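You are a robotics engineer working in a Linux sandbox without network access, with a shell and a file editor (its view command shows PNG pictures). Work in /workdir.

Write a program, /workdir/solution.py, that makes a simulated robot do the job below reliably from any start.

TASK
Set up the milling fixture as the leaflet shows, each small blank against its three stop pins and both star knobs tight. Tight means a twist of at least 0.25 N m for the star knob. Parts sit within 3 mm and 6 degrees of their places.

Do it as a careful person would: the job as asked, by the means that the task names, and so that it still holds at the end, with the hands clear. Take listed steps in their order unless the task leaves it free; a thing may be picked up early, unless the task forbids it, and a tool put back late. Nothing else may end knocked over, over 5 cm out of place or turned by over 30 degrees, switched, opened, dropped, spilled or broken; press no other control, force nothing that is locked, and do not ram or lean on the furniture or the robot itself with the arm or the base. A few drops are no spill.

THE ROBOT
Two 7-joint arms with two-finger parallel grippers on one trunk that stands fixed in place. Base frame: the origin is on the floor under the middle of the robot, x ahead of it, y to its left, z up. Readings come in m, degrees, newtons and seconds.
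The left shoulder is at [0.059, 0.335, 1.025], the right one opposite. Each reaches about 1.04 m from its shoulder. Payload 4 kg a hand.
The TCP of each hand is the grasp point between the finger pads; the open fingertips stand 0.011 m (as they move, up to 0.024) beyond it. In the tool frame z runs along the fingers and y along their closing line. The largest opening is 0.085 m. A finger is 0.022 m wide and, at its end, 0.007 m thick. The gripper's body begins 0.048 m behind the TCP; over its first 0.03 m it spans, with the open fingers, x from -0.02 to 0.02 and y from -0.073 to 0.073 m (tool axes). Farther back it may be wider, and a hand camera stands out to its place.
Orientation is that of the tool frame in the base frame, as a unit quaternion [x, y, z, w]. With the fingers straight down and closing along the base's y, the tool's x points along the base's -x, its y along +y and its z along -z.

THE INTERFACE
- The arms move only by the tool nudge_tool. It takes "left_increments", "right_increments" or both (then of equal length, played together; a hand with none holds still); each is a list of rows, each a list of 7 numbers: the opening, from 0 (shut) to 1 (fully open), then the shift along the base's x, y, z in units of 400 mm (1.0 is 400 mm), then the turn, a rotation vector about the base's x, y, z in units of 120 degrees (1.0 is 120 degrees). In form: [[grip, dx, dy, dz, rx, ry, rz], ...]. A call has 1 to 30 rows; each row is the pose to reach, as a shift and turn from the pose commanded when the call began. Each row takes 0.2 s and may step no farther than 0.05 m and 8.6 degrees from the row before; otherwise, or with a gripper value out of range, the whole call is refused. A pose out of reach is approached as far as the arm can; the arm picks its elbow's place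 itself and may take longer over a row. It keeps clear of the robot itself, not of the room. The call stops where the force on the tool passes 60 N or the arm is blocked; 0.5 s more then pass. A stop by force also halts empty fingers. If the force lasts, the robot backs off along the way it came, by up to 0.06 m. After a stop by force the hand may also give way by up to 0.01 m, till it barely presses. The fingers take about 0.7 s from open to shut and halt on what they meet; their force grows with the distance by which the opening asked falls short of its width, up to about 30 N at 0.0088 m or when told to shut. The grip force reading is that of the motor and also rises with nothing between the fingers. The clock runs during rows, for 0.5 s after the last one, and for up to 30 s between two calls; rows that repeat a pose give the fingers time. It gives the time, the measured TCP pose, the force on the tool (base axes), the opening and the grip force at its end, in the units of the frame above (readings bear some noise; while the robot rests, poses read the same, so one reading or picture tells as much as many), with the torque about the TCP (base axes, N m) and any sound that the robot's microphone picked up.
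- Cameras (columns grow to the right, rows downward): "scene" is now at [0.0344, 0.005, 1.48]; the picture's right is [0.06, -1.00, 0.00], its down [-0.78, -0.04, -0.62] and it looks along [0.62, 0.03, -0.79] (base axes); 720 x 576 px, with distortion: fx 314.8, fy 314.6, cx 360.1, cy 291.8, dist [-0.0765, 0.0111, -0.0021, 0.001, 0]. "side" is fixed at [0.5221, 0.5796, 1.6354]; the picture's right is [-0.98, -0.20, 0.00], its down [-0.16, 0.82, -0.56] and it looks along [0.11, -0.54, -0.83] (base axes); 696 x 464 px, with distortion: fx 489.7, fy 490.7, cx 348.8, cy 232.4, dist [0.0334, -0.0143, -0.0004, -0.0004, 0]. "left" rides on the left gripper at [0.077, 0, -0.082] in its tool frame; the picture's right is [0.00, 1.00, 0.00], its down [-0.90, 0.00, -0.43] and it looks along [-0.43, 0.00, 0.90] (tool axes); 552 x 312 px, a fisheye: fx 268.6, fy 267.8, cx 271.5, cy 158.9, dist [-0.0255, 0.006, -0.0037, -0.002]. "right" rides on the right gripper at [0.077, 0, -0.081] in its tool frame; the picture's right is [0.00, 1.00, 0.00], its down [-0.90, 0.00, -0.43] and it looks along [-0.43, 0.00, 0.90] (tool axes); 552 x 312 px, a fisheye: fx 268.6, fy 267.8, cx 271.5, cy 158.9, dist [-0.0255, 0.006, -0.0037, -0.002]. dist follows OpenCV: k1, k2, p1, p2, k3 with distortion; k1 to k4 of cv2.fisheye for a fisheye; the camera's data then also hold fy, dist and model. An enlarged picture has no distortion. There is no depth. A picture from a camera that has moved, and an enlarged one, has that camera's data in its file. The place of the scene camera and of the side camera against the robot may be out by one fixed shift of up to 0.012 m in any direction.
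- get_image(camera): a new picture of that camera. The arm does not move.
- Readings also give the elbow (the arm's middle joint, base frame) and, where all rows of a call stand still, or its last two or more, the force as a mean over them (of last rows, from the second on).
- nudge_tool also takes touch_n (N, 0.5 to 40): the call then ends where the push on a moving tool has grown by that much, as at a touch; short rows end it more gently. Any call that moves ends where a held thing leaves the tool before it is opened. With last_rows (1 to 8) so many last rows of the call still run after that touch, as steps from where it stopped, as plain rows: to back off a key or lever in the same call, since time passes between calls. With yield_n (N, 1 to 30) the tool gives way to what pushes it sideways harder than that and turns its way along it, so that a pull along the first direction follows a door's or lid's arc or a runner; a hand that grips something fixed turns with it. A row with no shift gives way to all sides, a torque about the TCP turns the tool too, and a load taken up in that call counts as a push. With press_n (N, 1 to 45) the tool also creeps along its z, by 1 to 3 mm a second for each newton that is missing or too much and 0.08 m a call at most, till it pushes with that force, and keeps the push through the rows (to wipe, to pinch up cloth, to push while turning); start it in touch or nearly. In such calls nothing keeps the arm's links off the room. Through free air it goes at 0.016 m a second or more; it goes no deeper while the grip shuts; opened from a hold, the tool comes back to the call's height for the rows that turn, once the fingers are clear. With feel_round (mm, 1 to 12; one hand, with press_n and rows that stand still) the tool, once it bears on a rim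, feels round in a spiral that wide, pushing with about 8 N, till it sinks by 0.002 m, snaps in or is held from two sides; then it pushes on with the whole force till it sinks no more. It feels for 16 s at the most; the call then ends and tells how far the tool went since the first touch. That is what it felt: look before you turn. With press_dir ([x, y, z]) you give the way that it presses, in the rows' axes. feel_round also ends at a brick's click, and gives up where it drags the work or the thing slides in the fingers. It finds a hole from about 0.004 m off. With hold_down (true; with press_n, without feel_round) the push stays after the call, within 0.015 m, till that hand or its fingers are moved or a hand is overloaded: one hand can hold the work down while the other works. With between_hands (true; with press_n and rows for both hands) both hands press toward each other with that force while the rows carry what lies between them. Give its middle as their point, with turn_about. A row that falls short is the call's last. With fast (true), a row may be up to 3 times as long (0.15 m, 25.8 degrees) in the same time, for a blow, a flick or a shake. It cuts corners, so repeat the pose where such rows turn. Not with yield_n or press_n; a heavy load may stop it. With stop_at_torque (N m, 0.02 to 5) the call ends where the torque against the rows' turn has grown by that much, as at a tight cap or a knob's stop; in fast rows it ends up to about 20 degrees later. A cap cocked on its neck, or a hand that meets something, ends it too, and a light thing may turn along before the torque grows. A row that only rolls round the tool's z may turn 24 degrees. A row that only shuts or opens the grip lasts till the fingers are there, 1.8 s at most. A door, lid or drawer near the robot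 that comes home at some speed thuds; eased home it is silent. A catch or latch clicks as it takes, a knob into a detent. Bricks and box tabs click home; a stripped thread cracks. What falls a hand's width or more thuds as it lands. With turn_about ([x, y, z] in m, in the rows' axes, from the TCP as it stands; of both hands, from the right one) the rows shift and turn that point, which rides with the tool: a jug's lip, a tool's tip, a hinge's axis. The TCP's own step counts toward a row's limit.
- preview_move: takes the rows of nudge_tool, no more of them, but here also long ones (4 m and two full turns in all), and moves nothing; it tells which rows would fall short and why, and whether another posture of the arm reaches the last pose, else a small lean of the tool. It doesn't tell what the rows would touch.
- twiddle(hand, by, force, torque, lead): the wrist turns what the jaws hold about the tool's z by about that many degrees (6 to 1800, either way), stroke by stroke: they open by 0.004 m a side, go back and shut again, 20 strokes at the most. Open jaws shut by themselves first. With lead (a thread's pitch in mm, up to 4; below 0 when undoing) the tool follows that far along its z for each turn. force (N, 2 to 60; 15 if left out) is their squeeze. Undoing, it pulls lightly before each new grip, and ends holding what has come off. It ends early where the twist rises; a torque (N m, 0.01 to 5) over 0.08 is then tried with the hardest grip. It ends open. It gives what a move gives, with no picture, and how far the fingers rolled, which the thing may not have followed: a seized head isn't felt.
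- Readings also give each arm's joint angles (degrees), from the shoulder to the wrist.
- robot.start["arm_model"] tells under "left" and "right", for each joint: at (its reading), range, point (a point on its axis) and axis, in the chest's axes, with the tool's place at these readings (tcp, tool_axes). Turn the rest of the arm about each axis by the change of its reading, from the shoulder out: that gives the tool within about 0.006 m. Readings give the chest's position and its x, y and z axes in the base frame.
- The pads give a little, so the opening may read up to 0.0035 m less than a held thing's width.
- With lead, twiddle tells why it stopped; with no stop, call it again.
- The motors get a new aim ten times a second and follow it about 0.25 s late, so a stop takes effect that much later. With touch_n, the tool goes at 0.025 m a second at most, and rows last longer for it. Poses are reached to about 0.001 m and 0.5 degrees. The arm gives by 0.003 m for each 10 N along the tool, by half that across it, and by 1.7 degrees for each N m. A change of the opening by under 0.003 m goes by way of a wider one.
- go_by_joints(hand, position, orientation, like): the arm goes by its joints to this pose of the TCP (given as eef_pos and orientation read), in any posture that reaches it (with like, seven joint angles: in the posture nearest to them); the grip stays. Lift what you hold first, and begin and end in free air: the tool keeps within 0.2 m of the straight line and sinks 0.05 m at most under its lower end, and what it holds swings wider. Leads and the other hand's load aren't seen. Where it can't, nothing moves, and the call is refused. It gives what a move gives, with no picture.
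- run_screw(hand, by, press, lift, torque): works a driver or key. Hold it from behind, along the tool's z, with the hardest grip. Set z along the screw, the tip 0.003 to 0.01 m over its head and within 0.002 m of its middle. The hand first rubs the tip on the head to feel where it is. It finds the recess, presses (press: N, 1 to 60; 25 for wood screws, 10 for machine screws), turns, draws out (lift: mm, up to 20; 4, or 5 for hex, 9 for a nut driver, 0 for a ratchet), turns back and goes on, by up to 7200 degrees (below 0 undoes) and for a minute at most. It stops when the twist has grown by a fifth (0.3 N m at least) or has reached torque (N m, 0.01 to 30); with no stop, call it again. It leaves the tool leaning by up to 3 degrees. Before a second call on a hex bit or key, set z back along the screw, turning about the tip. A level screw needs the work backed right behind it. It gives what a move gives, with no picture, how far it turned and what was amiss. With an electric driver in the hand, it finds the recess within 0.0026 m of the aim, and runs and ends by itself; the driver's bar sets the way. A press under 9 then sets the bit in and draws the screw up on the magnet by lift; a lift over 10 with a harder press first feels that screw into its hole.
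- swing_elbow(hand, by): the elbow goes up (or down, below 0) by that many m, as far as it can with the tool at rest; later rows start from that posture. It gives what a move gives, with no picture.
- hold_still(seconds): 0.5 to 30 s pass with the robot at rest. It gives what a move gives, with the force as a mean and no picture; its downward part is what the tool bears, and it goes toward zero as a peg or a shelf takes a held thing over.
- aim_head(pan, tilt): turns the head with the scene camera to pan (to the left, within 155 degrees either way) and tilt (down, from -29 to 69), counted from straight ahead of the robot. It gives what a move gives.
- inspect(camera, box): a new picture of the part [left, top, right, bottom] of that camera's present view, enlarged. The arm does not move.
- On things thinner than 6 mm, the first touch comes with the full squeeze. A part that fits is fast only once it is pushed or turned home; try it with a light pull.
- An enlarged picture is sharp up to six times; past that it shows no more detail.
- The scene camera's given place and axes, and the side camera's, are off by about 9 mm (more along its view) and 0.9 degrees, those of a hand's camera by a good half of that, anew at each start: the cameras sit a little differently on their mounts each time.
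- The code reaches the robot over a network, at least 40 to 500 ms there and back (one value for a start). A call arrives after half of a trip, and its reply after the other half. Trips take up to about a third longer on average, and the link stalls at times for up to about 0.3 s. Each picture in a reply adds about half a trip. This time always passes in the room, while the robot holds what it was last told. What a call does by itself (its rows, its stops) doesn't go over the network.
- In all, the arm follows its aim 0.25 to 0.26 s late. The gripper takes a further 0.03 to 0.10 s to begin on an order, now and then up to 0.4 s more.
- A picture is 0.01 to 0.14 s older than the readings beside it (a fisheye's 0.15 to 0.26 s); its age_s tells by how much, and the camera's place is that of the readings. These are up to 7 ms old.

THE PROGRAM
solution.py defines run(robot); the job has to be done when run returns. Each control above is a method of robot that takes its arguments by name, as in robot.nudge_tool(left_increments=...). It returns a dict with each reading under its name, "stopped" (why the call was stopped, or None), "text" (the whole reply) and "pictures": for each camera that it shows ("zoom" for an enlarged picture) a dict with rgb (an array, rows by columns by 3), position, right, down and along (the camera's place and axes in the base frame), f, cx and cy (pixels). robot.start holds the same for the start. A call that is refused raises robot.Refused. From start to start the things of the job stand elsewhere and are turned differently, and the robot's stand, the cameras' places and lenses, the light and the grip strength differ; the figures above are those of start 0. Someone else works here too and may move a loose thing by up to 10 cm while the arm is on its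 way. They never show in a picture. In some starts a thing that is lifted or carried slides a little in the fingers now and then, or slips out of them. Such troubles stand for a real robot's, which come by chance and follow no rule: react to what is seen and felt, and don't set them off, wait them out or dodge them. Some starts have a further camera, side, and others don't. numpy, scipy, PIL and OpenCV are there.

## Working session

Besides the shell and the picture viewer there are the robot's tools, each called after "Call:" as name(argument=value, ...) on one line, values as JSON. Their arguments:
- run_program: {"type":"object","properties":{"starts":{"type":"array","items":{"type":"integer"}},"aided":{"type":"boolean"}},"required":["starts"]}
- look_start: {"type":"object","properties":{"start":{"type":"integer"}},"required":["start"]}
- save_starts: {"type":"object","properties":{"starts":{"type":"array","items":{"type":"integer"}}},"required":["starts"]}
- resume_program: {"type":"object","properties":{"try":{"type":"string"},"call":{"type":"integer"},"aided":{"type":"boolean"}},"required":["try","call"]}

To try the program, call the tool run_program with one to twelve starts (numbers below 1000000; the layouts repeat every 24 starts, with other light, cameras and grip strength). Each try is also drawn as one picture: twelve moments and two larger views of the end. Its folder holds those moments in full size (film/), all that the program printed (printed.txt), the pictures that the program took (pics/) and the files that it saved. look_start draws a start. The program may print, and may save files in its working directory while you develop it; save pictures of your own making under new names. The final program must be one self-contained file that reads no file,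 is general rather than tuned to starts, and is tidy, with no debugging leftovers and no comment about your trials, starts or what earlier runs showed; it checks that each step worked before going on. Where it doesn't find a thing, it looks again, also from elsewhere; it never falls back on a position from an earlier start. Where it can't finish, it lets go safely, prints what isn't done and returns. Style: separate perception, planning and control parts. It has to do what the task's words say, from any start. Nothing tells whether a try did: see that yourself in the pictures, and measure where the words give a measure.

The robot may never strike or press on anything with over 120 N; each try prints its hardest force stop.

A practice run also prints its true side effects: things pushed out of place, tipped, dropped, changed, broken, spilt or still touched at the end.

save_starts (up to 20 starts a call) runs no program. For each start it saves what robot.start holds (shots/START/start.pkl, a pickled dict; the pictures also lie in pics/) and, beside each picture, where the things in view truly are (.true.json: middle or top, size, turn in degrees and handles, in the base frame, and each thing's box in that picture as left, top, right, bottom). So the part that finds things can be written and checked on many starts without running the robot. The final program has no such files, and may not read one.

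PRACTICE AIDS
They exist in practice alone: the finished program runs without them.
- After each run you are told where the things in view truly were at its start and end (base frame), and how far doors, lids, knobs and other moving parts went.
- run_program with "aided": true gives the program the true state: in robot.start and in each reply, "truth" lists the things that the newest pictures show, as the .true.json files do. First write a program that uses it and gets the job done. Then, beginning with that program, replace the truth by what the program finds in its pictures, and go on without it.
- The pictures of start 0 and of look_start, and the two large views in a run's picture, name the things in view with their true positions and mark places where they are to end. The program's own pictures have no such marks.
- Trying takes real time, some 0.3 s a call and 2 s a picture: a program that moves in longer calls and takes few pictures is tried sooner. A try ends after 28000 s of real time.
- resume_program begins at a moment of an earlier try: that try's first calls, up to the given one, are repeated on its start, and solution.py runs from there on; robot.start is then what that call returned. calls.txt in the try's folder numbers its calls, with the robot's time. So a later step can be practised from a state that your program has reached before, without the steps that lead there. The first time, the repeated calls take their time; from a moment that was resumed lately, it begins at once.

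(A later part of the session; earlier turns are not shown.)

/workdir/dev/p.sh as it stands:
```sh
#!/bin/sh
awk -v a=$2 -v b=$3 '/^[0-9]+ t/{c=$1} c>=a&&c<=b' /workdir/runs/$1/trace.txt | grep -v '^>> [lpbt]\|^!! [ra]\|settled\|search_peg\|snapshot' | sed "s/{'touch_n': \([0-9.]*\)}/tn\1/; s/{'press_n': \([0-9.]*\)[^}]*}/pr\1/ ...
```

```bash
cd /workdir/dev; ./p.sh 033_start127 777 860 200
```

```text
777 r n18 g44 d[-253.8 -488.7 98.6] <499.5 -447.5 1001.0 h-14.9 t15.2> F [-0.6 -0.4 -0.1] T [-0.03, 0.02, 0.03] w44.0/0 q [-8, 12, 7, 103, -2, 49, 2] 
>> screw_on Transfer('left', star knob<573.7 153.1 740.2 h16.1 t0.0>, <-4.0 2.8 38.6 h-18.0 t22.0>, 36, <693.5 41.1 815.7 h-12.1 t0.0>, 0.11, 16) star knob<693.5 41.1 815.7 h-0.1 t0.0>
>> grip Transfer('left', star knob<573.7 153.1 740.2 h16.1 t0.0>, <-4.0 2.8 38.6 h-18.0 t22.0>, 36, <693.5 41.1 815.7 h-12.1 t0.0>, 0.11, 16) [52]
778 l n14 g52 d[ 68.9 -295.4 -175. ] <571.4 155.0 822.8 h-1.6 t22.0> F [ 0.6 -0.4 -0.2] T [-0.04, 0.0, 0.02] w52.1/0 q [24, 36, 2, 108, 23, 16, -42] 
 = locate view177 star knob<573.7 153.1 740.2 h16.1 t0.0> 7.00 -> (<572.8 152.7 740.2 h15.2 t0.0>, 0.83) 0.1s
780 l n11 g52 d[ -1.3 -0.4 -45.7] tn5.0 <568.7 154.5 779.8 h-2.7 t21.9> F [-0.1 0.8 1.3] T [0.02, 0.0, 0.02] w52.1/0 
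781 l n2 g52 d[-0.4 -0.1 -0.8] <568.6 154.5 778.7 h-2.5 t21.9> F [0.8 0. 0.1] T [0.0, 0.0, 0.04] w52.1/0 
782 l n3 g0 d[0. 0. 0.] <568.6 154.5 778.9 h-2.5 t21.9> F [ 0.1 -0.1 0.3] T [0.0, 0.02, -0.02] w35.6/26 
783 l n3 g0 d[0. 0. 8.] <568.8 155.1 785.9 h-2.5 t21.9> F [ 0.7 -0.2 -1.5] T [0.05, 0.01, -0.02] w35.6/27 
784 l n12 g0 d[ 122.3 -109.9 87.6] <691.5 46.2 873.7 h-30.0 t21.9> F [ 0. 0.1 -0.4] T [0.03, 0.0, 0.01] w35.6/26 
785 l n3 g0 d[-0.2 -0.3 -9. ] tn4.0 <690.5 44.1 866.4 h-30.0 t21.9> F [ 0.7 -0.4 0.5] T [0.04, 0.01, -0.02] w35.6/27 STOP touch 
786 l n7 g0 d[ 0. 0. -12.] tn5.0 <690.7 42.9 865.5 h-30.2 t21.8> F [ 1.6 -1.9 -1. ] T [-0.01, -0.04, -0.02] w35.6/27 STOP touch 
 = lower 815.70 -> 11.09 0.0s
!! screw_on Trouble the star knob does not bear squarely on its stud
!! fit Trouble the star knob does not bear squarely on its stud
>> empty_hands
787 l n3 g0 d[0. 0. 8.] <690.2 44.0 874.7 h-30.0 t21.9> F [-0.4 0. -0.4] T [-0.01, 0.02, 0.02] w35.6/27 
788 l n12 g0 d[-122. 111.4 -75.3] <567.3 155.9 800.3 h-2.5 t21.8> F [-0.2 -0.1 -0.8] T [-0.03, -0.01, -0.02] w35.6/27 
789 l n4 g0 d[ 0.2 -0.2 -9.3] tn4.0 <567.9 154.1 789.6 h-2.5 t21.8> F [-0.3 0.5 -0.5] T [0.0, 0.01, 0.02] w35.6/27 
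790 l n2 g0 d[ 0.6 0.3 -0.2] <569.0 154.5 789.7 h-2.5 t21.8> F [-0.4 0.8 0.2] T [-0.02, 0.04, -0.03] w35.6/27 
791 l n7 g0 d[ 0. 0. -10.8] tn4.0 <568.8 155.8 782.9 h-2.5 t21.8> F [-0.7 -0.3 0.7] T [-0.01, -0.01, -0.01] w35.6/27 STOP touch 
792 l n4 g0 d[ 0. 0. -4.] tn6.0 <569.8 155.4 783.2 h-2.5 t21.8> F [ 0.1 0.3 -0.2] T [0.04, -0.04, 0.0] w35.6/27 STOP touch 
 = lower 740.20 (4.00, 6.00) -> 4.29 0.0s
793 l n3 g43 d[0. 0. 0.] <569.8 155.4 783.2 h-2.5 t21.8> F [-0. -0. 0.1] T [0.0, -0.03, 0.01] w42.5/0 
794 l n6 g43 d[ 0. 0. 46.] <569.1 156.3 829.5 h-2.5 t21.8> F [ 0. -0.1 0.4] T [-0.01, -0.01, -0.01] w42.5/0 
795 l n12 g43 d[-69.7 294.5 170.8] <499.7 450.2 1000.7 h14.9 t14.9> F [-0.1 0.3 0.3] T [-0.01, -0.01, -0.01] w42.5/0 
 survey (view178, view179) rack<666.9 338.4 740.2 h86.9 t0.0> rack<597.2 -205.0 740.2 h80.9 t0.0> star knob<574.2 155.5 740.2 h15.9 t0.0> washer tray<581.1 35.2 740.2 h59.1 t0.0> thick washer<566.2 10
 = locate view180 star knob<757.5 41.0 815.7 h-0.1 t0.0> 3.00 -> (<756.4 41.0 815.7 h7.5 t0.0>, 1.00) 0.0s
 = locate view180 star knob<693.5 41.1 815.7 h-0.1 t0.0> 3.00 -> (<690.4 40.3 815.7 h-4.5 t0.0>, 0.10) 0.0s
 = locate view180 star knob<693.5 41.1 815.7 h-0.1 t0.0> 10.00 -> (<681.4 47.2 815.7 h-35.5 t0.0>, 0.26) 0.1s
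 = locate view180 star knob<693.5 41.1 815.7 h-0.1 t0.0> 20.00 -> (<682.0 35.1 815.7 h43.0 t0.0>, 0.18) 0.1s
>> advance [1]
>> fit Transfer('left', star knob<574.2 155.5 740.2 h15.9 t0.0>, <-4.0 2.8 38.6 h-18.0 t22.0>, 36, <693.5 41.1 815.7 h-12.1 t0.0>, 0.10, 16) star knob<693.5 41.1 815.7 h-0.1 t0.0>
>> screw_on Transfer('left', star knob<574.2 155.5 740.2 h15.9 t0.0>, <-4.0 2.8 38.6 h-18.0 t22.0>, 36, <693.5 41.1 815.7 h-12.1 t0.0>, 0.10, 16) star knob<693.5 41.1 815.7 h-0.1 t0.0>
>> grip Transfer('left', star knob<574.2 155.5 740.2 h15.9 t0.0>, <-4.0 2.8 38.6 h-18.0 t22.0>, 36, <693.5 41.1 815.7 h-12.1 t0.0>, 0.10, 16) [52]
799 l n12 g52 d[ 69.6 -293. -175.3] <569.8 155.7 823.8 h-2.0 t22.0> F [ 0.4 -0.3 -0.6] T [-0.03, -0.03, -0.02] w52.3/0 
 = locate view181 star knob<574.2 155.5 740.2 h15.9 t0.0> 7.00 -> (<573.4 155.2 740.2 h15.5 t0.0>, 0.83) 0.1s
801 l n11 g52 d[ -0.8 -0. -45.8] tn5.0 <569.6 156.7 778.7 h-2.5 t22.1> F [ 0.1 -0.2 -1.1] T [-0.02, 0.0, 0.0] w52.3/0 
802 l n2 g52 d[-0.6 0.1 0.1] <569.1 157.9 778.7 h-2.5 t22.1> F [ 0.5 0.4 -0.2] T [-0.01, 0.0, -0.03] w52.3/0 
803 l n2 g52 d[-0.2 -0.9 0.1] <568.5 156.8 779.0 h-2.5 t22.1> F [ 0.9 -0.3 0.3] T [0.0, 0.02, -0.01] w52.3/0 
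804 l n3 g0 d[0. 0. 0.] <568.4 156.7 778.9 h-2.7 t22.2> F [-0.1 -0. 0.4] T [0.05, -0.04, 0.01] w35.9/27 
805 l n3 g0 d[0. 0. 8.] <568.1 156.5 787.1 h-2.7 t22.2> F [-0.9 0.5 0.1] T [0.02, -0.01, -0.01] w35.9/26 
806 l n12 g0 d[ 121.6 -111.5 87. ] <689.5 44.8 875.1 h-30.1 t22.2> F [-0.1 0.1 -0.3] T [-0.01, 0.0, 0.01] w35.9/27 
807 l n4 g0 d[ 0.1 0. -9.2] tn4.0 <689.8 43.8 865.2 h-30.1 t22.2> F [-0.2 -0.4 0.1] T [0.03, -0.02, 0.01] w35.9/27 
808 l n2 g0 d[ 0.1 0.8 -0.2] <689.9 43.3 864.2 h-30.1 t21.8> F [ 2.1 -0.6 -2.4] T [-0.1, -0.08, 0.08] w35.9/26 
809 l n6 g0 d[ 0. 0. -9.8] tn5.0 <689.9 43.4 864.2 h-30.1 t21.9> F [ 1.4 -2.7 -0.1] T [-0.01, -0.03, -0.03] w35.9/27 STOP touch 
 = lower 815.70 -> 9.77 0.0s
>> screw_down <693.5 41.1 815.7 h-0.1 t0.0>
810 l n7 g0 d[ 2.9 2.8 -0.3] {'stop_at_torque': 0.35, 'press_n': 3.0, 'press_dir': [0, 0, -1]} <692.0 44.9 864.1 h-65.9 t22.2> F [ 0.5 -4.3 2.7] T [-0.02, 0.03, 0.01] w35.9/26 
811 l n2 g48 d[0. 0. 0.] <692.0 44.9 864.1 h-65.9 t22.2> F [ 0.1 -0.1 -0. ] T [0.02, 0.03, 0.0] w48.4/0 
812 l n10 g48 d[-4.3 -4. -0. ] <688.7 43.8 861.3 h6.2 t21.7> F [-0.2 0. 0.6] T [0.0, -0.01, -0.04] w48.4/0 
813 l n2 g0 d[0. 0. 0.] <688.3 40.9 862.1 h5.8 t21.8> F [ 0.8 -2.3 0. ] T [-0.17, -0.01, 0.01] w35.9/27 
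814 l n11 g0 d[4.4 4.1 0.3] {'stop_at_torque': 0.35, 'press_n': 3.0, 'press_dir': [0, 0, -1]} <692.3 44.4 861.8 h-66.0 t22.0> F [ 0.3 -2.9 2.9] T [-0.13, 0.01, 0.02] w35.9/27 
815 l n2 g48 d[0. 0. 0.] <692.7 47.8 859.0 h-66.0 t22.0> F [ 0.2 -0.4 0.5] T [-0.04, -0.01, 0.01] w48.1/0 
816 l n10 g48 d[-4.2 -5.8 4.6] <688.5 43.5 862.8 h6.3 t21.6> F [ 0.8 -0.1 0.2] T [-0.01, -0.04, 0.02] w48.1/0 
817 l n2 g0 d[0. 0. 0.] <688.5 40.8 863.6 h6.0 t21.7> F [-0. -1.9 -0.2] T [-0.19, -0.03, 0.05] w35.7/27 
818 l n11 g0 d[ 4.4 4.1 -0.2] {'stop_at_torque': 0.35, 'press_n': 3.0, 'press_dir': [0, 0, -1]} <692.2 44.4 863.5 h-66.2 t22.0> F [ 0.8 -4.4 2. ] T [-0.01, 0.04, 0.0] w35.7/27 
819 l n2 g48 d[0. 0. 0.] <692.3 44.5 863.5 h-66.3 t22.0> F [ 0.2 -0.3 0.2] T [-0.04, 0.05, 0.03] w48.7/0 
820 l n10 g48 d[-4.3 -3.9 -0. ] <688.4 43.7 861.1 h6.0 t22.1> F [0. 0.5 0. ] T [0.02, 0.01, -0.01] w48.7/0 
821 l n2 g0 d[0. 0. 0.] <688.4 41.0 861.6 h5.7 t22.0> F [ 1.3 -2.7 -0.1] T [-0.18, -0.05, -0.04] w35.8/27 
822 l n11 g0 d[4.4 3.9 0. ] {'stop_at_torque': 0.35} <692.5 44.6 861.4 h-66.0 t21.9> F [-0.5 -3.6 -0.1] T [-0.03, 0.23, 0.03] w35.8/27 
823 l n2 g48 d[0. 0. 0.] <692.5 44.6 861.4 h-65.8 t21.9> F [0.1 0.1 0. ] T [0.02, -0.01, -0.05] w47.9/0 
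824 l n10 g48 d[-4.3 -3.9 0.2] <689.4 44.0 861.7 h5.9 t22.0> F [-0.6 0.3 -0.4] T [-0.01, -0.01, -0.01] w47.7/0 
825 l n2 g0 d[0. 0. 0.] <688.7 40.9 862.3 h5.9 t21.9> F [ 0.1 -2.9 0.6] T [-0.16, 0.04, -0.04] w35.8/27 
826 l n11 g0 d[ 4.2 3.8 -0.1] {'stop_at_torque': 0.35} <692.5 44.4 862.0 h-66.1 t22.2> F [-0.4 -4.9 0.8] T [0.0, 0.01, 0.05] w35.8/27 
827 l n2 g48 d[0. 0. 0.] <692.5 44.3 862.0 h-66.0 t22.1> F [ 0.1 -0.5 0.1] T [-0.01, 0.0, 0.02] w47.8/0 
828 l n10 g48 d[-4.3 -3.9 0.1] <688.9 42.9 861.5 h6.1 t21.8> F [ 0.7 0.7 -0.1] T [-0.03, -0.02, -0.01] w47.8/0 
829 l n2 g0 d[0. 0. 0.] <688.7 41.1 861.9 h5.9 t21.9> F [ 0.7 -1.8 0.4] T [-0.18, -0.02, 0.05] w35.7/27 
830 l n11 g0 d[ 4.3 4.2 -0. ] {'stop_at_torque': 0.35} <692.6 44.3 861.8 h-66.1 t22.0> F [ 0.6 -4.5 1.2] T [-0.03, 0.05, 0.01] w35.7/26 
831 l n2 g48 d[0. 0. 0.] <692.6 44.3 861.8 h-66.0 t21.9> F [ 0.1 -0.1 0.2] T [0.0, 0.0, 0.0] w48.3/0 
832 l n10 g48 d[-4.3 -3.9 0.1] <689.3 43.1 860.6 h5.8 t21.9> F [-0.1 -0.5 -0.4] T [0.01, -0.01, 0.0] w48.3/0 
833 l n2 g0 d[0. 0. 0.] <688.8 40.7 861.0 h5.7 t21.9> F [ 0.9 -2.1 0.1] T [-0.17, -0.06, -0.02] w36.5/27 
834 l n11 g0 d[4.2 4.2 0.1] {'stop_at_torque': 0.35} <692.5 44.4 860.8 h-66.0 t22.1> F [ 1.3 -5.3 -0.2] T [-0.05, -0.05, 0.06] w36.5/27 
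835 l n2 g48 d[0. 0. 0.] <692.5 44.3 860.8 h-66.0 t22.1> F [ 0. -0.1 -0.2] T [-0.03, 0.01, 0.02] w48.1/0 
836 l n10 g48 d[-4.3 -3.9 0.2] <688.8 44.3 861.6 h5.9 t21.5> F [ 0.2 -0.6 0.3] T [0.01, -0.04, -0.02] w48.1/0 
837 l n2 g0 d[0. 0. 0.] <688.3 40.4 862.2 h5.7 t21.6> F [-0.2 -2.4 0.5] T [-0.15, -0.02, -0.04] w36.2/27 
838 l n11 g0 d[ 4.3 3.8 -0.2] {'stop_at_torque': 0.35} <692.1 44.8 862.0 h-66.3 t21.9> F [-1.2 -2.9 1.4] T [-0.03, 0.07, 0.03] w36.2/27 
839 l n2 g48 d[0. 0. 0.] <692.9 48.1 861.9 h-66.1 t21.7> F [-0.1 -0.5 0.1] T [0.01, 0.0, -0.01] w48.2/0 
840 l n10 g48 d[-4.4 -4.4 -0. ] <688.8 43.6 861.4 h5.6 t21.7> F [ 0.6 -1. -0.8] T [0.0, 0.01, 0.03] w48.2/0 
841 l n2 g0 d[0. 0. 0.] <688.6 40.4 862.1 h5.9 t21.8> F [ 0.6 -2.4 0. ] T [-0.18, -0.01, -0.05] w36.5/26 
842 l n11 g0 d[ 4.3 4.2 -0.3] {'stop_at_torque': 0.35} <692.0 44.4 861.7 h-66.2 t22.1> F [ 0.6 -5. 0.6] T [-0.07, -0.02, 0.03] w36.5/26 
843 l n2 g48 d[0. 0. 0.] <692.0 44.3 861.7 h-66.2 t22.1> F [-0.1 0.2 0. ] T [0.0, 0.02, 0.0] w47.4/0 
844 l n10 g48 d[-4.3 -3.8 -0. ] <687.8 43.8 860.3 h5.6 t21.6> F [0.4 1. 0.2] T [-0.01, 0.01, 0.02] w47.4/0 
845 l n2 g0 d[0. 0. 0.] <687.9 40.5 862.0 h5.9 t21.9> F [ 1. -2.2 0.1] T [-0.17, -0.03, -0.07] w36.5/27 
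846 l n11 g0 d[ 4.5 4.1 -0.2] {'stop_at_torque': 0.35} <691.8 44.9 861.7 h-66.3 t21.9> F [-1.9 -3. 2.7] T [-0.1, 0.19, 0.01] w36.5/27 
847 l n2 g48 d[0. 0. 0.] <691.8 44.9 861.7 h-66.3 t21.9> F [-0.1 -0. -0.1] T [-0.02, 0.0, -0.01] w47.7/0 
848 l n10 g48 d[-4.2 -3.9 -0.1] <689.6 44.0 861.2 h5.7 t21.6> F [-0.5 -0.5 0.6] T [-0.01, 0.0, 0.0] w47.7/0 
849 l n2 g0 d[0. 0. 0.] <689.9 40.4 862.3 h5.7 t21.8> F [ 0.7 -2.9 0.6] T [-0.14, -0.02, 0.02] w36.6/27 
850 l n11 g0 d[ 4.2 3.8 -0.3] {'stop_at_torque': 0.35} <692.5 43.4 861.9 h-66.2 t22.2> F [-1.3 -4.2 3.1] T [-0.03, 0.02, 0.03] w36.6/26 
851 l n2 g48 d[0. 0. 0.] <692.5 43.4 861.9 h-66.2 t22.2> F [ 0.1 -0.1 -0.2] T [0.01, -0.02, 0.02] w48.6/0 
852 l n10 g48 d[-4.3 -3.7 -0.1] <688.5 44.1 860.6 h5.7 t21.7> F [ 0.7 0.6 -0.8] T [0.0, 0.0, -0.01] w48.6/0 
853 l n2 g0 d[0. 0. 0.] <688.6 40.0 861.7 h5.9 t21.8> F [ 0.4 -3.7 0.6] T [-0.01, 0.01, -0.03] w37.0/27 
854 l n11 g0 d[ 4.4 3.8 -0.3] {'stop_at_torque': 0.35} <691.6 44.3 861.5 h-66.0 t21.8> F [-3.8 -2.2 2.8] T [-0.02, 0.16, -0.02] w37.0/27 
855 l n2 g48 d[0. 0. 0.] <691.6 44.2 861.5 h-66.0 t21.8> F [-0.4 0.3 -0.4] T [0.02, 0.01, -0.01] w47.7/0 
856 l n10 g48 d[-4.2 -3.8 -0.1] <689.0 44.1 859.5 h6.2 t21.6> F [-1. 0.4 -0.3] T [0.0, -0.01, -0.01] w47.7/0 
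857 l n2 g0 d[0. 0. 0.] <688.7 39.7 860.6 h5.8 t21.7> F [ 0.2 -3.7 0.7] T [-0.06, 0.0, 0.01] w37.2/27 
858 l n11 g0 d[ 4.3 3.8 -0.1] {'stop_at_torque': 0.35} <691.5 44.1 860.5 h-66.0 t22.0> F [-2.8 -4.3 1.7] T [0.02, 0.0, 0.02] w37.2/27 
859 l n2 g48 d[0. 0. 0.] <691.5 44.1 860.5 h-66.0 t22.0> F [ 0.1 -0.1 -0.2] T [-0.01, -0.02, -0.01] w47.9/0 
860 l n10 g48 d[-4.2 -3.8 -0. ] <688.8 44.4 860.2 h6.1 t21.8> F [-0.6 -0.5 0.7] T [-0.02, -0.01, 0.03] w47.9/0 
```

```bash
cd /workdir/dev; ./p.sh 033_start127 860 1240 170 | awk 'NR%1==0' | grep -v "g48 d\[0. 0. 0.\]" | awk 'NR<=40 || NR%9<3' | head -150
```

```text
860 l n10 g48 d[-4.2 -3.8 -0. ] <688.8 44.4 860.2 h6.1 t21.8> F [-0.6 -0.5 0.7] T [-0.02, -0.01, 0.03] w47.9/0 
861 l n2 g0 d[0. 0. 0.] <689.0 39.9 861.5 h6.2 t21.9> F [ 0.9 -4. -0.1] T [-0.15, 0.02, 0.01] w37.4/27 
862 l n11 g0 d[ 4.3 3.8 -0.3] {'stop_at_torque': 0.35} <691.3 43.5 861.2 h-65.9 t22.1> F [-2.9 -4. 2.8] T [-0.12, 0.21, -0.01] w37.4/27 
864 l n10 g48 d[-4.2 -3.7 -0.2] <689.2 43.1 859.2 h6.0 t21.5> F [ 0.1 0. -0.2] T [0.02, 0.03, -0.01] w47.8/0 
865 l n2 g0 d[0. 0. 0.] <689.1 39.3 860.5 h5.8 t21.7> F [ 0.5 -3.2 0.1] T [0.02, -0.01, 0.01] w37.3/27 
866 l n11 g0 d[ 4.3 4. -0.2] {'stop_at_torque': 0.35} <691.0 44.0 860.1 h-66.1 t22.1> F [-1.9 -5. 1. ] T [-0.1, -0.06, 0.04] w37.3/27 
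868 l n10 g48 d[-4.1 -3.8 -0.1] <689.0 44.5 858.4 h5.6 t21.7> F [ 0.2 -1.4 1. ] T [-0.02, -0.03, 0.04] w48.2/1 
869 l n2 g0 d[0. 0. 0.] <689.2 38.8 859.9 h5.8 t22.0> F [ 1.6 -5.6 0.5] T [-0.09, 0.03, -0.05] w36.5/27 
870 l n11 g0 d[ 4.3 3.8 -0.1] {'stop_at_torque': 0.35} <690.6 42.7 859.6 h-66.0 t22.1> F [-4.2 -4.8 3.7] T [0.02, 0.11, -0.05] w36.0/26 
872 l n10 g48 d[-4. -3.6 -0. ] <688.2 44.6 858.4 h6.2 t22.0> F [ 0.6 0. -0.1] T [-0.02, -0.02, 0.0] w48.7/0 
873 l n2 g0 d[0. 0. 0.] <688.0 38.7 859.4 h6.0 t22.0> F [ 1.4 -4.8 0.7] T [-0.11, 0.01, -0.07] w35.8/27 
874 l n11 g0 d[ 4.4 3.8 -0.2] {'stop_at_torque': 0.35} <690.3 44.1 859.3 h-66.3 t21.8> F [-5.6 -3.3 3.1] T [-0.04, 0.11, 0.01] w35.8/27 
876 l n10 g48 d[-4. -3.8 -0. ] <689.1 44.2 858.9 h5.6 t22.0> F [1.2 0. 0. ] T [-0.04, -0.02, 0.02] w47.9/0 
877 l n2 g0 d[0. 0. 0.] <689.1 38.7 860.1 h5.4 t21.8> F [ 1.6 -4.8 0.5] T [-0.13, -0.03, 0.03] w36.0/27 
878 l n11 g0 d[ 4.3 3.8 -0.3] {'stop_at_torque': 0.35} <690.5 43.3 859.7 h-66.3 t21.9> F [-5.5 -3.5 4.1] T [-0.04, 0.2, -0.02] w36.0/27 
880 l n10 g48 d[-4. -3.7 -0.1] <690.6 45.0 858.1 h5.8 t21.8> F [-0.6 -0.8 0.7] T [0.02, 0.01, 0.0] w47.9/0 
881 l n2 g0 d[0. 0. 0.] <690.6 39.6 859.4 h5.8 t22.0> F [ 1.6 -4.4 0.3] T [-0.15, -0.01, 0.02] w37.0/27 
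882 l n11 g0 d[ 4.1 3.7 -0.2] {'stop_at_torque': 0.35} <692.2 42.2 859.1 h-66.2 t22.3> F [-3.8 -7.1 2.6] T [-0.05, -0.14, 0.06] w37.0/27 
884 l n10 g48 d[-3.6 -0.2 -0.6] <690.5 46.8 856.9 h6.3 t21.5> F [ 0.1 -4.1 -1.2] T [0.0, 0.01, -0.04] w48.7/2 
885 l n2 g0 d[0. 0. 0.] <691.4 41.1 858.3 h6.0 t21.5> F [ 2.7 -8.4 -0.5] T [-0.13, -0.04, 0.0] w36.4/27 
886 l n11 g0 d[ 4.4 4.1 -0.3] {'stop_at_torque': 0.35} <693.4 42.5 858.3 h-66.1 t22.3> F [ 1.9 -14.9 0.1] T [-0.16, -0.05, -0.04] w35.6/25 
888 l n10 g48 d[-4.9 -0.5 -0.1] <689.1 48.0 856.6 h5.9 t20.9> F [-2.5 -5.1 -0.8] T [-0.1, 0.08, -0.04] w48.9/2 
889 l n2 g0 d[0. 0. 0.] <688.7 41.2 858.5 h5.7 t21.1> F [ -1. -10.1 0.7] T [-0.11, 0.12, 0.04] w35.3/26 
890 l n11 g0 d[ 4.4 4.1 -0.3] {'stop_at_torque': 0.35} <692.4 44.7 858.1 h-66.3 t21.7> F [ -0.4 -13.4 0.8] T [-0.28, 0.12, -0.02] w35.3/27 
892 l n10 g48 d[-4.3 -3.9 -0. ] <689.0 48.0 856.4 h5.7 t20.9> F [-3.1 -4.7 0.1] T [-0.07, 0.08, -0.06] w49.6/2 
893 l n2 g0 d[0. 0. 0.] <688.8 41.2 858.2 h5.7 t21.1> F [ -1.3 -10. 0.4] T [-0.31, 0.07, -0.01] w35.5/27 
894 l n11 g0 d[ 4.4 4.1 -0.3] {'stop_at_torque': 0.35} <692.6 44.5 857.9 h-66.0 t21.8> F [ -0.4 -13.5 0.8] T [-0.15, 0.21, 0.03] w35.5/27 
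896 l n10 g48 d[-4.4 -3.9 -0.1] <688.3 48.1 856.4 h5.8 t21.1> F [-1.4 -4.3 -1.7] T [-0.06, 0.09, -0.12] w49.6/2 
897 l n2 g0 d[0. 0. 0.] <688.4 41.2 858.2 h5.9 t21.1> F [ -1.2 -10.7 -0.6] T [-0.38, 0.04, -0.02] w35.5/27 
898 l n11 g0 d[ 4.4 4.1 -0.3] {'stop_at_torque': 0.35} <692.2 45.0 857.9 h-66.1 t21.6> F [ -0.8 -12.4 1.4] T [-0.29, 0.23, -0.04] w35.5/26 
900 l n10 g48 d[-4.3 -3.9 -0.1] <688.5 47.9 856.9 h5.9 t20.8> F [-3.2 -4.7 -1.4] T [-0.05, 0.04, -0.05] w49.1/2 
901 l n2 g0 d[0. 0. 0.] <688.9 41.0 858.4 h5.8 t21.2> F [ -1.3 -10.3 0.5] T [0.13, 0.05, -0.06] w35.7/26 
902 l n11 g0 d[ 4.4 4.1 -0.3] {'stop_at_torque': 0.35} <692.6 44.3 857.9 h-66.1 t21.6> F [ -0.7 -12.7 1.8] T [-0.26, 0.22, -0.03] w35.7/27 
904 l n10 g48 d[-4.4 -3.8 -0.1] <688.7 48.0 855.9 h5.9 t20.9> F [-1.9 -4.5 -0.9] T [-0.04, 0.04, -0.1] w49.4/2 
905 l n2 g0 d[0. 0. 0.] <688.8 41.1 857.5 h5.6 t21.2> F [ -0.9 -10.2 -0. ] T [-0.36, 0.03, -0.01] w35.5/27 
906 l n11 g0 d[ 4.4 4.1 -0.3] {'stop_at_torque': 0.35} <692.6 44.6 857.1 h-66.2 t22.1> F [ 0.3 -13.9 1.5] T [-0.25, 0.31, 0.05] w35.5/26 
908 l n10 g48 d[-4.3 -3.9 -0.1] <688.1 48.4 854.6 h5.6 t21.2> F [-2.3 -5.4 -0.9] T [-0.08, 0.06, -0.13] w49.5/3 
909 l n2 g0 d[0. 0. 0.] <688.8 41.3 856.7 h5.7 t21.1> F [ -1.8 -10. -0.3] T [-0.35, 0.08, -0.05] w35.9/27 
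910 l n11 g0 d[ 4.4 4.1 -0.3] {'stop_at_torque': 0.35} <692.3 44.7 856.8 h-66.0 t21.8> F [ 0.6 -14.2 1.1] T [-0.27, 0.29, 0.01] w35.9/26 
912 l n10 g48 d[-4.3 -3.9 -0.1] <688.2 48.2 854.2 h5.6 t20.9> F [-2.7 -5. -0.3] T [-0.08, 0.04, -0.11] w49.4/3 
918 l n11 g0 d[ 4.4 4.1 -0.3] {'stop_at_torque': 0.35} <692.4 44.8 856.0 h-66.2 t21.7> F [ 0. -15. 0.] T [-0.33, 0.19, 0.02] w35.6/27 
920 l n10 g48 d[-4.3 -3.9 -0. ] <688.4 48.0 853.9 h5.6 t21.2> F [-2.6 -4.5 -0.8] T [-0.04, 0.06, -0.09] w49.7/2 
921 l n2 g0 d[0. 0. 0.] <688.9 41.1 855.7 h5.4 t21.3> F [ -0. -11. -0.5] T [0.28, 0.11, -0.01] w35.5/27 
930 l n11 g0 d[4.4 4.1 0. ] {'stop_at_torque': 0.35} <692.0 45.1 855.1 h-66.3 t21.8> F [ 0.4 -14.6 0.3] T [-0.3, 0.19, -0.02] w35.7/26 
932 l n10 g48 d[-4.3 -3.9 0. ] <688.1 48.1 853.4 h5.2 t20.9> F [-3.5 -5.6 -0.7] T [-0.1, 0.07, -0.11] w49.5/3 
933 l n2 g0 d[0. 0. 0.] <687.8 40.9 855.4 h5.2 t21.2> F [ -1. -11.3 -0.2] T [-0.35, 0.05, -0.1] w35.7/27 
942 l n11 g0 d[4.4 4.1 0. ] {'stop_at_torque': 0.35} <692.4 44.1 855.2 h-66.1 t21.9> F [ 3.5 -16.6 -0.2] T [-0.27, 0.21, 0.01] w35.7/27 
944 l n10 g48 d[-4.3 -3.9 0. ] <688.4 48.3 853.4 h5.5 t21.1> F [-4.2 -7. -0.5] T [-0.1, 0.07, -0.11] w49.7/3 
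945 l n2 g0 d[0. 0. 0.] <688.6 41.1 855.4 h5.7 t21.1> F [ -1.8 -12.4 -0.1] T [-0.44, 0.08, -0.05] w35.8/28 
954 l n11 g0 d[4.4 4.1 0. ] {'stop_at_torque': 0.35} <692.0 45.4 855.5 h-66.1 t21.9> F [ 1.9 -15.9 0. ] T [-0.35, 0.18, 0.02] w35.7/27 
956 l n10 g48 d[-4.3 -4. -0. ] <688.8 47.8 853.8 h5.6 t21.1> F [-3.5 -6.3 -1. ] T [-0.07, 0.08, -0.06] w49.6/3 
957 l n2 g0 d[0. 0. 0.] <688.5 40.9 855.7 h5.4 t21.0> F [ -1.7 -12.3 -0.1] T [-0.34, 0.07, 0.0] w35.6/27 
966 l n11 g0 d[4.4 4.1 0. ] {'stop_at_torque': 0.35} <692.5 44.5 855.4 h-66.3 t21.8> F [ -1.8 -15.8 0.8] T [-0.33, 0.39, 0.03] w35.7/27 
968 l n10 g48 d[-4.3 -3.8 0. ] <688.6 47.9 853.8 h5.4 t21.0> F [-4. -6.4 -1. ] T [-0.1, 0.05, -0.1] w49.9/3 
969 l n2 g0 d[0. 0. 0.] <688.7 40.9 855.6 h5.3 t21.2> F [ -2.4 -11.9 1.1] T [-0.39, 0.04, -0.02] w35.6/27 
978 l n11 g0 d[4.4 4.1 0. ] {'stop_at_torque': 0.35} <691.8 45.3 855.3 h-66.3 t21.9> F [ -2.2 -15.8 0.4] T [-0.29, 0.09, -0.02] w35.8/26 
980 l n10 g48 d[-4.2 -4. 0. ] <689.0 48.5 853.9 h5.7 t21.0> F [-2.8 -6.8 -0.4] T [-0.07, 0.03, -0.05] w50.0/4 
981 l n2 g0 d[0. 0. 0.] <688.6 41.2 855.8 h5.5 t21.1> F [ -2. -12.2 0.1] T [0.05, -0.07, -0.11] w35.8/27 
990 l n11 g0 d[4.4 4.1 0. ] {'stop_at_torque': 0.35} <692.6 43.9 855.0 h-66.3 t22.1> F [ 0.5 -18.6 0. ] T [-0.24, 0.17, 0.02] w35.5/27 
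992 l n10 g48 d[-4.3 -3.8 0.1] <687.9 48.3 853.4 h5.2 t20.8> F [-3.7 -8. -0.9] T [-0.08, 0.07, -0.13] w49.9/4 
993 l n2 g0 d[0. 0. 0.] <687.8 40.8 855.3 h5.1 t20.9> F [ -3.8 -13.3 0.2] T [-0.44, 0.14, -0.03] w35.8/26 
1002 l n11 g0 d[4.4 4.1 0. ] {'stop_at_torque': 0.35} <693.0 43.1 855.2 h-66.2 t22.3> F [ 1.9 -20.9 -0.1] T [-0.28, 0.16, 0.04] w35.6/27 
1004 l n10 g48 d[-4.4 -3.7 0. ] <688.1 48.1 853.6 h5.5 t20.8> F [-4. -9.3 0.3] T [-0.13, 0.04, -0.11] w50.0/5 
1005 l n2 g0 d[0. 0. 0.] <688.2 41.0 855.5 h5.2 t21.0> F [ -3.3 -15. 0.5] T [-0.33, 0.05, -0.09] w35.7/26 
1014 l n11 g0 d[4.4 4.1 0. ] {'stop_at_torque': 0.35} <692.6 44.4 855.7 h-66.1 t22.1> F [ 1.2 -20.8 0.2] T [-0.26, 0.14, -0.01] w35.8/26 
1016 l n10 g48 d[-4.3 -3.9 -0. ] <688.5 48.3 854.1 h5.7 t20.6> F [-3.9 -7.5 -0.6] T [-0.14, 0.04, -0.12] w50.0/4 
1017 l n2 g0 d[0. 0. 0.] <688.4 40.9 855.7 h5.6 t20.8> F [ -3.8 -13.2 0.4] T [-0.44, 0.16, -0.06] w35.5/27 
1026 l n11 g0 d[4.4 4.1 0. ] {'stop_at_torque': 0.35} <692.6 44.2 855.3 h-66.2 t22.1> F [ -0.1 -20.2 0. ] T [-0.36, 0.3, 0.03] w35.5/26 
1028 l n10 g48 d[-4.3 -3.9 0. ] <689.7 48.0 854.9 h5.4 t20.8> F [ -4. -10.3 -0.1] T [-0.16, 0.07, -0.09] w50.5/5 
1029 l n2 g0 d[0. 0. 0.] <689.2 40.8 856.6 h5.7 t20.9> F [ -3.3 -15. -0. ] T [-0.38, 0.15, -0.06] w35.5/26 
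1038 l n11 g0 d[4.4 4.1 0. ] {'stop_at_torque': 0.35} <692.2 45.3 855.6 h-66.4 t21.7> F [ -2.1 -18.8 0.8] T [-0.24, 0.32, -0.02] w35.4/27 
1040 l n10 g48 d[-4.3 -4.1 -0. ] <689.5 48.6 853.3 h5.4 t20.9> F [-4.7 -8.9 0.8] T [-0.09, 0.08, -0.13] w50.2/5 
1041 l n2 g0 d[0. 0. 0.] <689.6 41.1 855.2 h5.5 t20.9> F [ -2.3 -14.2 0.5] T [0.07, -0.07, -0.06] w35.6/27 
1050 l n11 g0 d[4.4 4.1 0. ] {'stop_at_torque': 0.35} <692.1 45.6 855.0 h-66.1 t21.8> F [ -2.2 -18.6 0.9] T [-0.29, 0.31, 0.02] w35.5/27 
1052 l n10 g48 d[-4.3 -4.1 0.1] <689.3 48.5 854.0 h5.9 t20.7> F [ -4.6 -10.1 0.2] T [-0.15, 0.04, -0.1] w50.0/5 
1053 l n2 g0 d[0. 0. 0.] <689.3 41.1 856.0 h5.4 t21.0> F [ -3. -15.6 0.1] T [-0.47, 0.11, -0.02] w35.7/27 
1062 l n11 g0 d[4.4 4.1 0. ] {'stop_at_torque': 0.35} <692.1 45.3 855.8 h-66.3 t21.9> F [ -4.3 -18.4 1.5] T [-0.28, 0.23, -0.06] w35.6/27 
1064 l n10 g48 d[-4.3 -4.1 -0.1] <689.0 48.4 853.9 h5.6 t20.8> F [-5.4 -9.9 -0.2] T [-0.1, 0.06, -0.11] w50.3/5 
1065 l n2 g0 d[0. 0. 0.] <688.9 41.0 855.9 h5.3 t20.6> F [ -4.2 -15.8 0.4] T [-0.22, 0.06, -0.13] w35.8/26 
1074 l n11 g0 d[4.4 4.1 0. ] {'stop_at_torque': 0.35} <692.6 43.8 856.2 h-66.3 t22.2> F [ -2.4 -20.6 1.1] T [-0.26, 0.1, 0.02] w35.9/26 
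1076 l n10 g48 d[-4.3 -3.8 -0.1] <688.5 48.5 853.4 h5.5 t20.2> F [ -5.6 -10.8 -1. ] T [-0.12, 0.08, -0.14] w50.5/5 
1077 l n2 g0 d[0. 0. 0.] <688.2 40.8 855.2 h5.5 t20.6> F [ -4.3 -16.9 0.4] T [-0.53, 0.17, -0.06] w35.6/27 
1086 l n11 g0 d[4.4 4.1 0. ] {'stop_at_torque': 0.35} <692.3 44.8 855.5 h-66.1 t21.9> F [ -1.7 -20.9 1.1] T [-0.43, 0.25, -0.01] w35.7/27 
1088 l n10 g48 d[-4.3 -3.9 -0. ] <690.7 48.7 854.4 h5.9 t20.7> F [ -3. -13. -0.5] T [-0.15, 0.07, -0.01] w50.7/6 
1089 l n2 g0 d[0. 0. 0.] <690.1 41.3 856.3 h5.5 t20.9> F [ -2.1 -16.2 -0.1] T [0.13, -0.13, -0.02] w35.6/26 
1098 l n11 g0 d[4.4 4.1 0. ] {'stop_at_torque': 0.35} <692.2 44.6 855.2 h-66.2 t22.1> F [ -1.4 -23.5 -0.3] T [-0.27, 0.06, 0.03] w35.6/27 
1100 l n10 g48 d[-4.3 -4. 0. ] <688.4 48.4 852.9 h5.6 t20.5> F [ -6.1 -11.5 -0.2] T [-0.14, 0.07, -0.14] w50.4/6 
1101 l n2 g0 d[0. 0. 0.] <688.3 40.5 855.2 h5.3 t20.5> F [ -4.7 -17.1 0.5] T [-0.18, 0.02, -0.05] w35.9/27 
1110 l n11 g0 d[4.4 4.1 0. ] {'stop_at_torque': 0.35} <692.3 44.8 855.4 h-66.5 t22.0> F [ -3.8 -22.5 0.3] T [-0.36, 0.04, 0.0] w35.6/27 
1112 l n10 g48 d[-4.3 -3.9 0. ] <689.1 48.4 852.9 h5.5 t20.4> F [ -6. -12.5 -0.6] T [-0.13, 0.06, -0.13] w50.7/6 
1113 l n2 g0 d[0. 0. 0.] <689.0 40.8 854.9 h5.2 t20.9> F [ -4.8 -18.4 0. ] T [-0.47, 0.15, -0.03] w35.6/26 
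1122 l n11 g0 d[4.4 4.1 0. ] {'stop_at_torque': 0.35} <692.5 44.3 855.8 h-66.2 t21.9> F [ -3.9 -22.9 1.2] T [-0.36, 0.1, -0.01] w35.7/27 
1124 l n10 g48 d[-4.4 -3.9 -0. ] <690.3 48.8 853.5 h5.5 t20.4> F [ -6.7 -12.3 -0.8] T [-0.14, 0.09, -0.13] w50.9/6 
1125 l n2 g0 d[0. 0. 0.] <689.9 41.2 855.5 h5.6 t20.6> F [ -4.8 -18.7 0.2] T [-0.18, 0.07, -0.1] w35.8/27 
1134 l n11 g0 d[4.4 4.1 0. ] {'stop_at_torque': 0.35} <692.6 44.2 855.8 h-66.3 t21.9> F [ -4.8 -23.7 1. ] T [-0.38, -0.03, 0.03] w35.6/27 
1136 l n10 g48 d[-4.3 -3.9 -0. ] <690.7 48.6 853.4 h5.6 t20.5> F [ -4.3 -13.6 -1.5] T [-0.12, 0.05, -0.1] w50.9/7 
1137 l n2 g0 d[0. 0. 0.] <690.0 41.3 855.1 h5.5 t20.5> F [ -4. -18.8 0.1] T [0.03, -0.03, -0.13] w35.4/27 
1146 l n11 g0 d[4.4 4.1 0. ] {'stop_at_torque': 0.35} <692.1 45.4 855.8 h-66.3 t21.8> F [ -3.4 -23. 0.4] T [-0.39, 0.02, -0.04] w35.7/27 
1148 l n10 g48 d[-4.3 -4.1 -0. ] <689.2 48.9 853.4 h5.5 t20.4> F [ -6.2 -12.3 -0.7] T [-0.16, 0.07, -0.11] w50.5/6 
1149 l n2 g0 d[0. 0. 0.] <689.3 41.1 855.5 h5.6 t20.8> F [ -4.3 -19.2 0.5] T [-0.08, 0.09, -0.15] w35.4/27 
1158 l n11 g0 d[4.4 4.1 0. ] {'stop_at_torque': 0.35} <692.2 44.8 855.4 h-66.3 t21.8> F [ -4.8 -23.5 1.4] T [-0.4, 0.05, -0.05] w35.6/27 
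1160 l n10 g48 d[-4.3 -3.9 -0. ] <690.3 48.4 853.3 h5.5 t20.6> F [ -5. -14.6 0.1] T [-0.12, 0.08, -0.11] w50.6/7 
1161 l n2 g0 d[0. 0. 0.] <690.0 41.3 855.5 h5.7 t20.8> F [ -3.9 -20.4 -0.1] T [-0.01, -0.03, -0.1] w35.6/26 
1170 l n11 g0 d[4.4 4.1 0. ] {'stop_at_torque': 0.35} <692.2 46.0 856.3 h-67.0 t23.4> F [ -5.7 -24.9 1.9] T [-0.36, 0.03, -0.07] w35.7/27 
1172 l n11 g48 d[-3.8 -3. -0.8] <689.3 48.4 853.6 h4.9 t20.1> F [ -6. -16.7 0.2] T [-0.22, 0.13, -0.18] w50.8/8 
1173 l n2 g0 d[0. 0. 0.] <689.1 40.9 855.6 h4.8 t20.4> F [ -5.4 -21.4 0.1] T [-0.5, 0.14, -0.08] w36.4/27 
1182 l n11 g0 d[4.4 4.1 0. ] {'stop_at_torque': 0.35} <691.1 42.0 854.5 h-66.4 t22.2> F [ -1.7 -34.7 -0.1] T [-0.43, -0.14, -0.05] w36.2/27 
1184 l n10 g48 d[-4.4 -4.1 0. ] <697.6 73.2 855.5 h6.6 t20.9> F [-0.4 3.2 3.6] T [-0.02, 0.03, 0.01] w51.0/0 
1185 l n2 g0 d[0. 0. 0.] <696.1 70.2 853.4 h6.2 t20.6> F [-0.1 0.5 0.9] T [0.02, -0.02, 0.01] w0.0/21 
 = locate view184 star knob<693.5 41.1 815.7 h-0.1 t0.0> 3.00 -> (<694.9 41.3 815.7 h-15.7 t0.0>, 0.90) 0.0s
>> advance [1]
>> fit Transfer('right', star knob<694.9 41.3 815.7 h-15.7 t0.0>, <-3.9 -3.0 38.6 h54.0 t22.0>, 36, <693.5 41.1 815.7 h-24.1 t0.0>, 0.02, 16) star knob<693.5 41.1 815.7 h
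1194 r n3 g0 d[0. 0. 0.] <688.7 38.5 854.9 h35.4 t22.1> F [ 0.2 -2.1 1.1] T [0.07, 0.04, 0.01] w35.9/27 
>> screw_down <693.5 41.1 815.7 h-0.1 t0.0>
1195 r n7 g0 d[0.3 5. 2.4] {'stop_at_torque': 0.35, 'press_n': 3.0, 'press_dir': [0, 0, -1]} <688.5 41.2 854.9 h-0.7 t22.1> F [-0.6 -4.9 2. ] T [0.05, 0.02, -0.01] w35.9/
1205 r n10 g48 d[ 2.7 -3.6 4.2] <691.8 39.0 853.8 h71.2 t22.1> F [ 0.3 -0.3 0.6] T [-0.01, -0.02, -0.01] w48.3/0 
1206 r n2 g0 d[0. 0. 0.] <692.0 38.9 854.2 h71.2 t22.2> F [-0.4 0. -0.1] T [0.02, -0.03, 0.01] w36.5/27 
1207 r n11 g0 d[-2.3 5.1 0.5] {'stop_at_torque': 0.35} <691.6 40.6 854.0 h-0.9 t22.3> F [ 1.9 -3. 0. ] T [0.12, 0.07, -0.01] w36.5/27 
1216 r n4 g0 d[-1.9 0.8 0.6] <690.5 39.3 855.3 h31.2 t22.3> F [ 4.9 0.2 -1.7] T [-0.07, -0.2, 0.35] w36.7/27 
1217 r n4 g0 d[-0.1 0.5 0. ] <690.4 39.6 855.3 h25.3 t22.5> F [ 5.2 -0.1 -2.5] T [0.26, 0.04, 0.32] w36.7/26 
1218 r n4 g0 d[-0. 0.5 0. ] <691.7 39.9 855.3 h19.1 t22.5> F [ 7.2 0.5 -3.2] T [0.2, -0.13, 0.24] w36.7/27 
1226 r n4 g0 d[-0.4 0.4 0. ] <691.8 36.7 856.0 h60.4 t22.4> F [7.1 0.9 0.1] T [0.03, -0.15, 0.22] w36.2/26 
1227 r n4 g0 d[-0.4 0.4 0. ] <691.7 37.9 856.0 h54.3 t22.4> F [ 6.8 0.4 -0.1] T [-0.04, -0.21, 0.33] w36.2/26 
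1228 r n4 g0 d[-0.3 0.4 0. ] <690.5 37.2 856.1 h48.4 t21.9> F [ 3.5 -1.7 0.4] T [-0.03, -0.12, 0.37] w36.7/27 
1235 r n6 g44 d[ 0. 0. 46.] <688.0 42.6 902.8 h16.2 t22.4> F [0.2 0. 0. ] T [-0.01, 0.01, 0.0] w43.8/0 
1236 r n18 g44 d[-188.7 -491.2 98. ] <500.0 -449.4 998.4 h-15.0 t14.8> F [-0.1 -0.5 -0.1] T [0.06, 0.01, 0.01] w43.8/0 q [-5, 12, 12, 103, -4, 49, 4] 
 survey (view186, view187) rack<666.9 338.4 740.2 h86.9 t0.0> rack<597.2 -205.0 740.2 h80.9 t0.0> washer tray<581.1 35.2 740.2 h59.2 t0.0> thick washer<566.2 10.3 752.2 h
```

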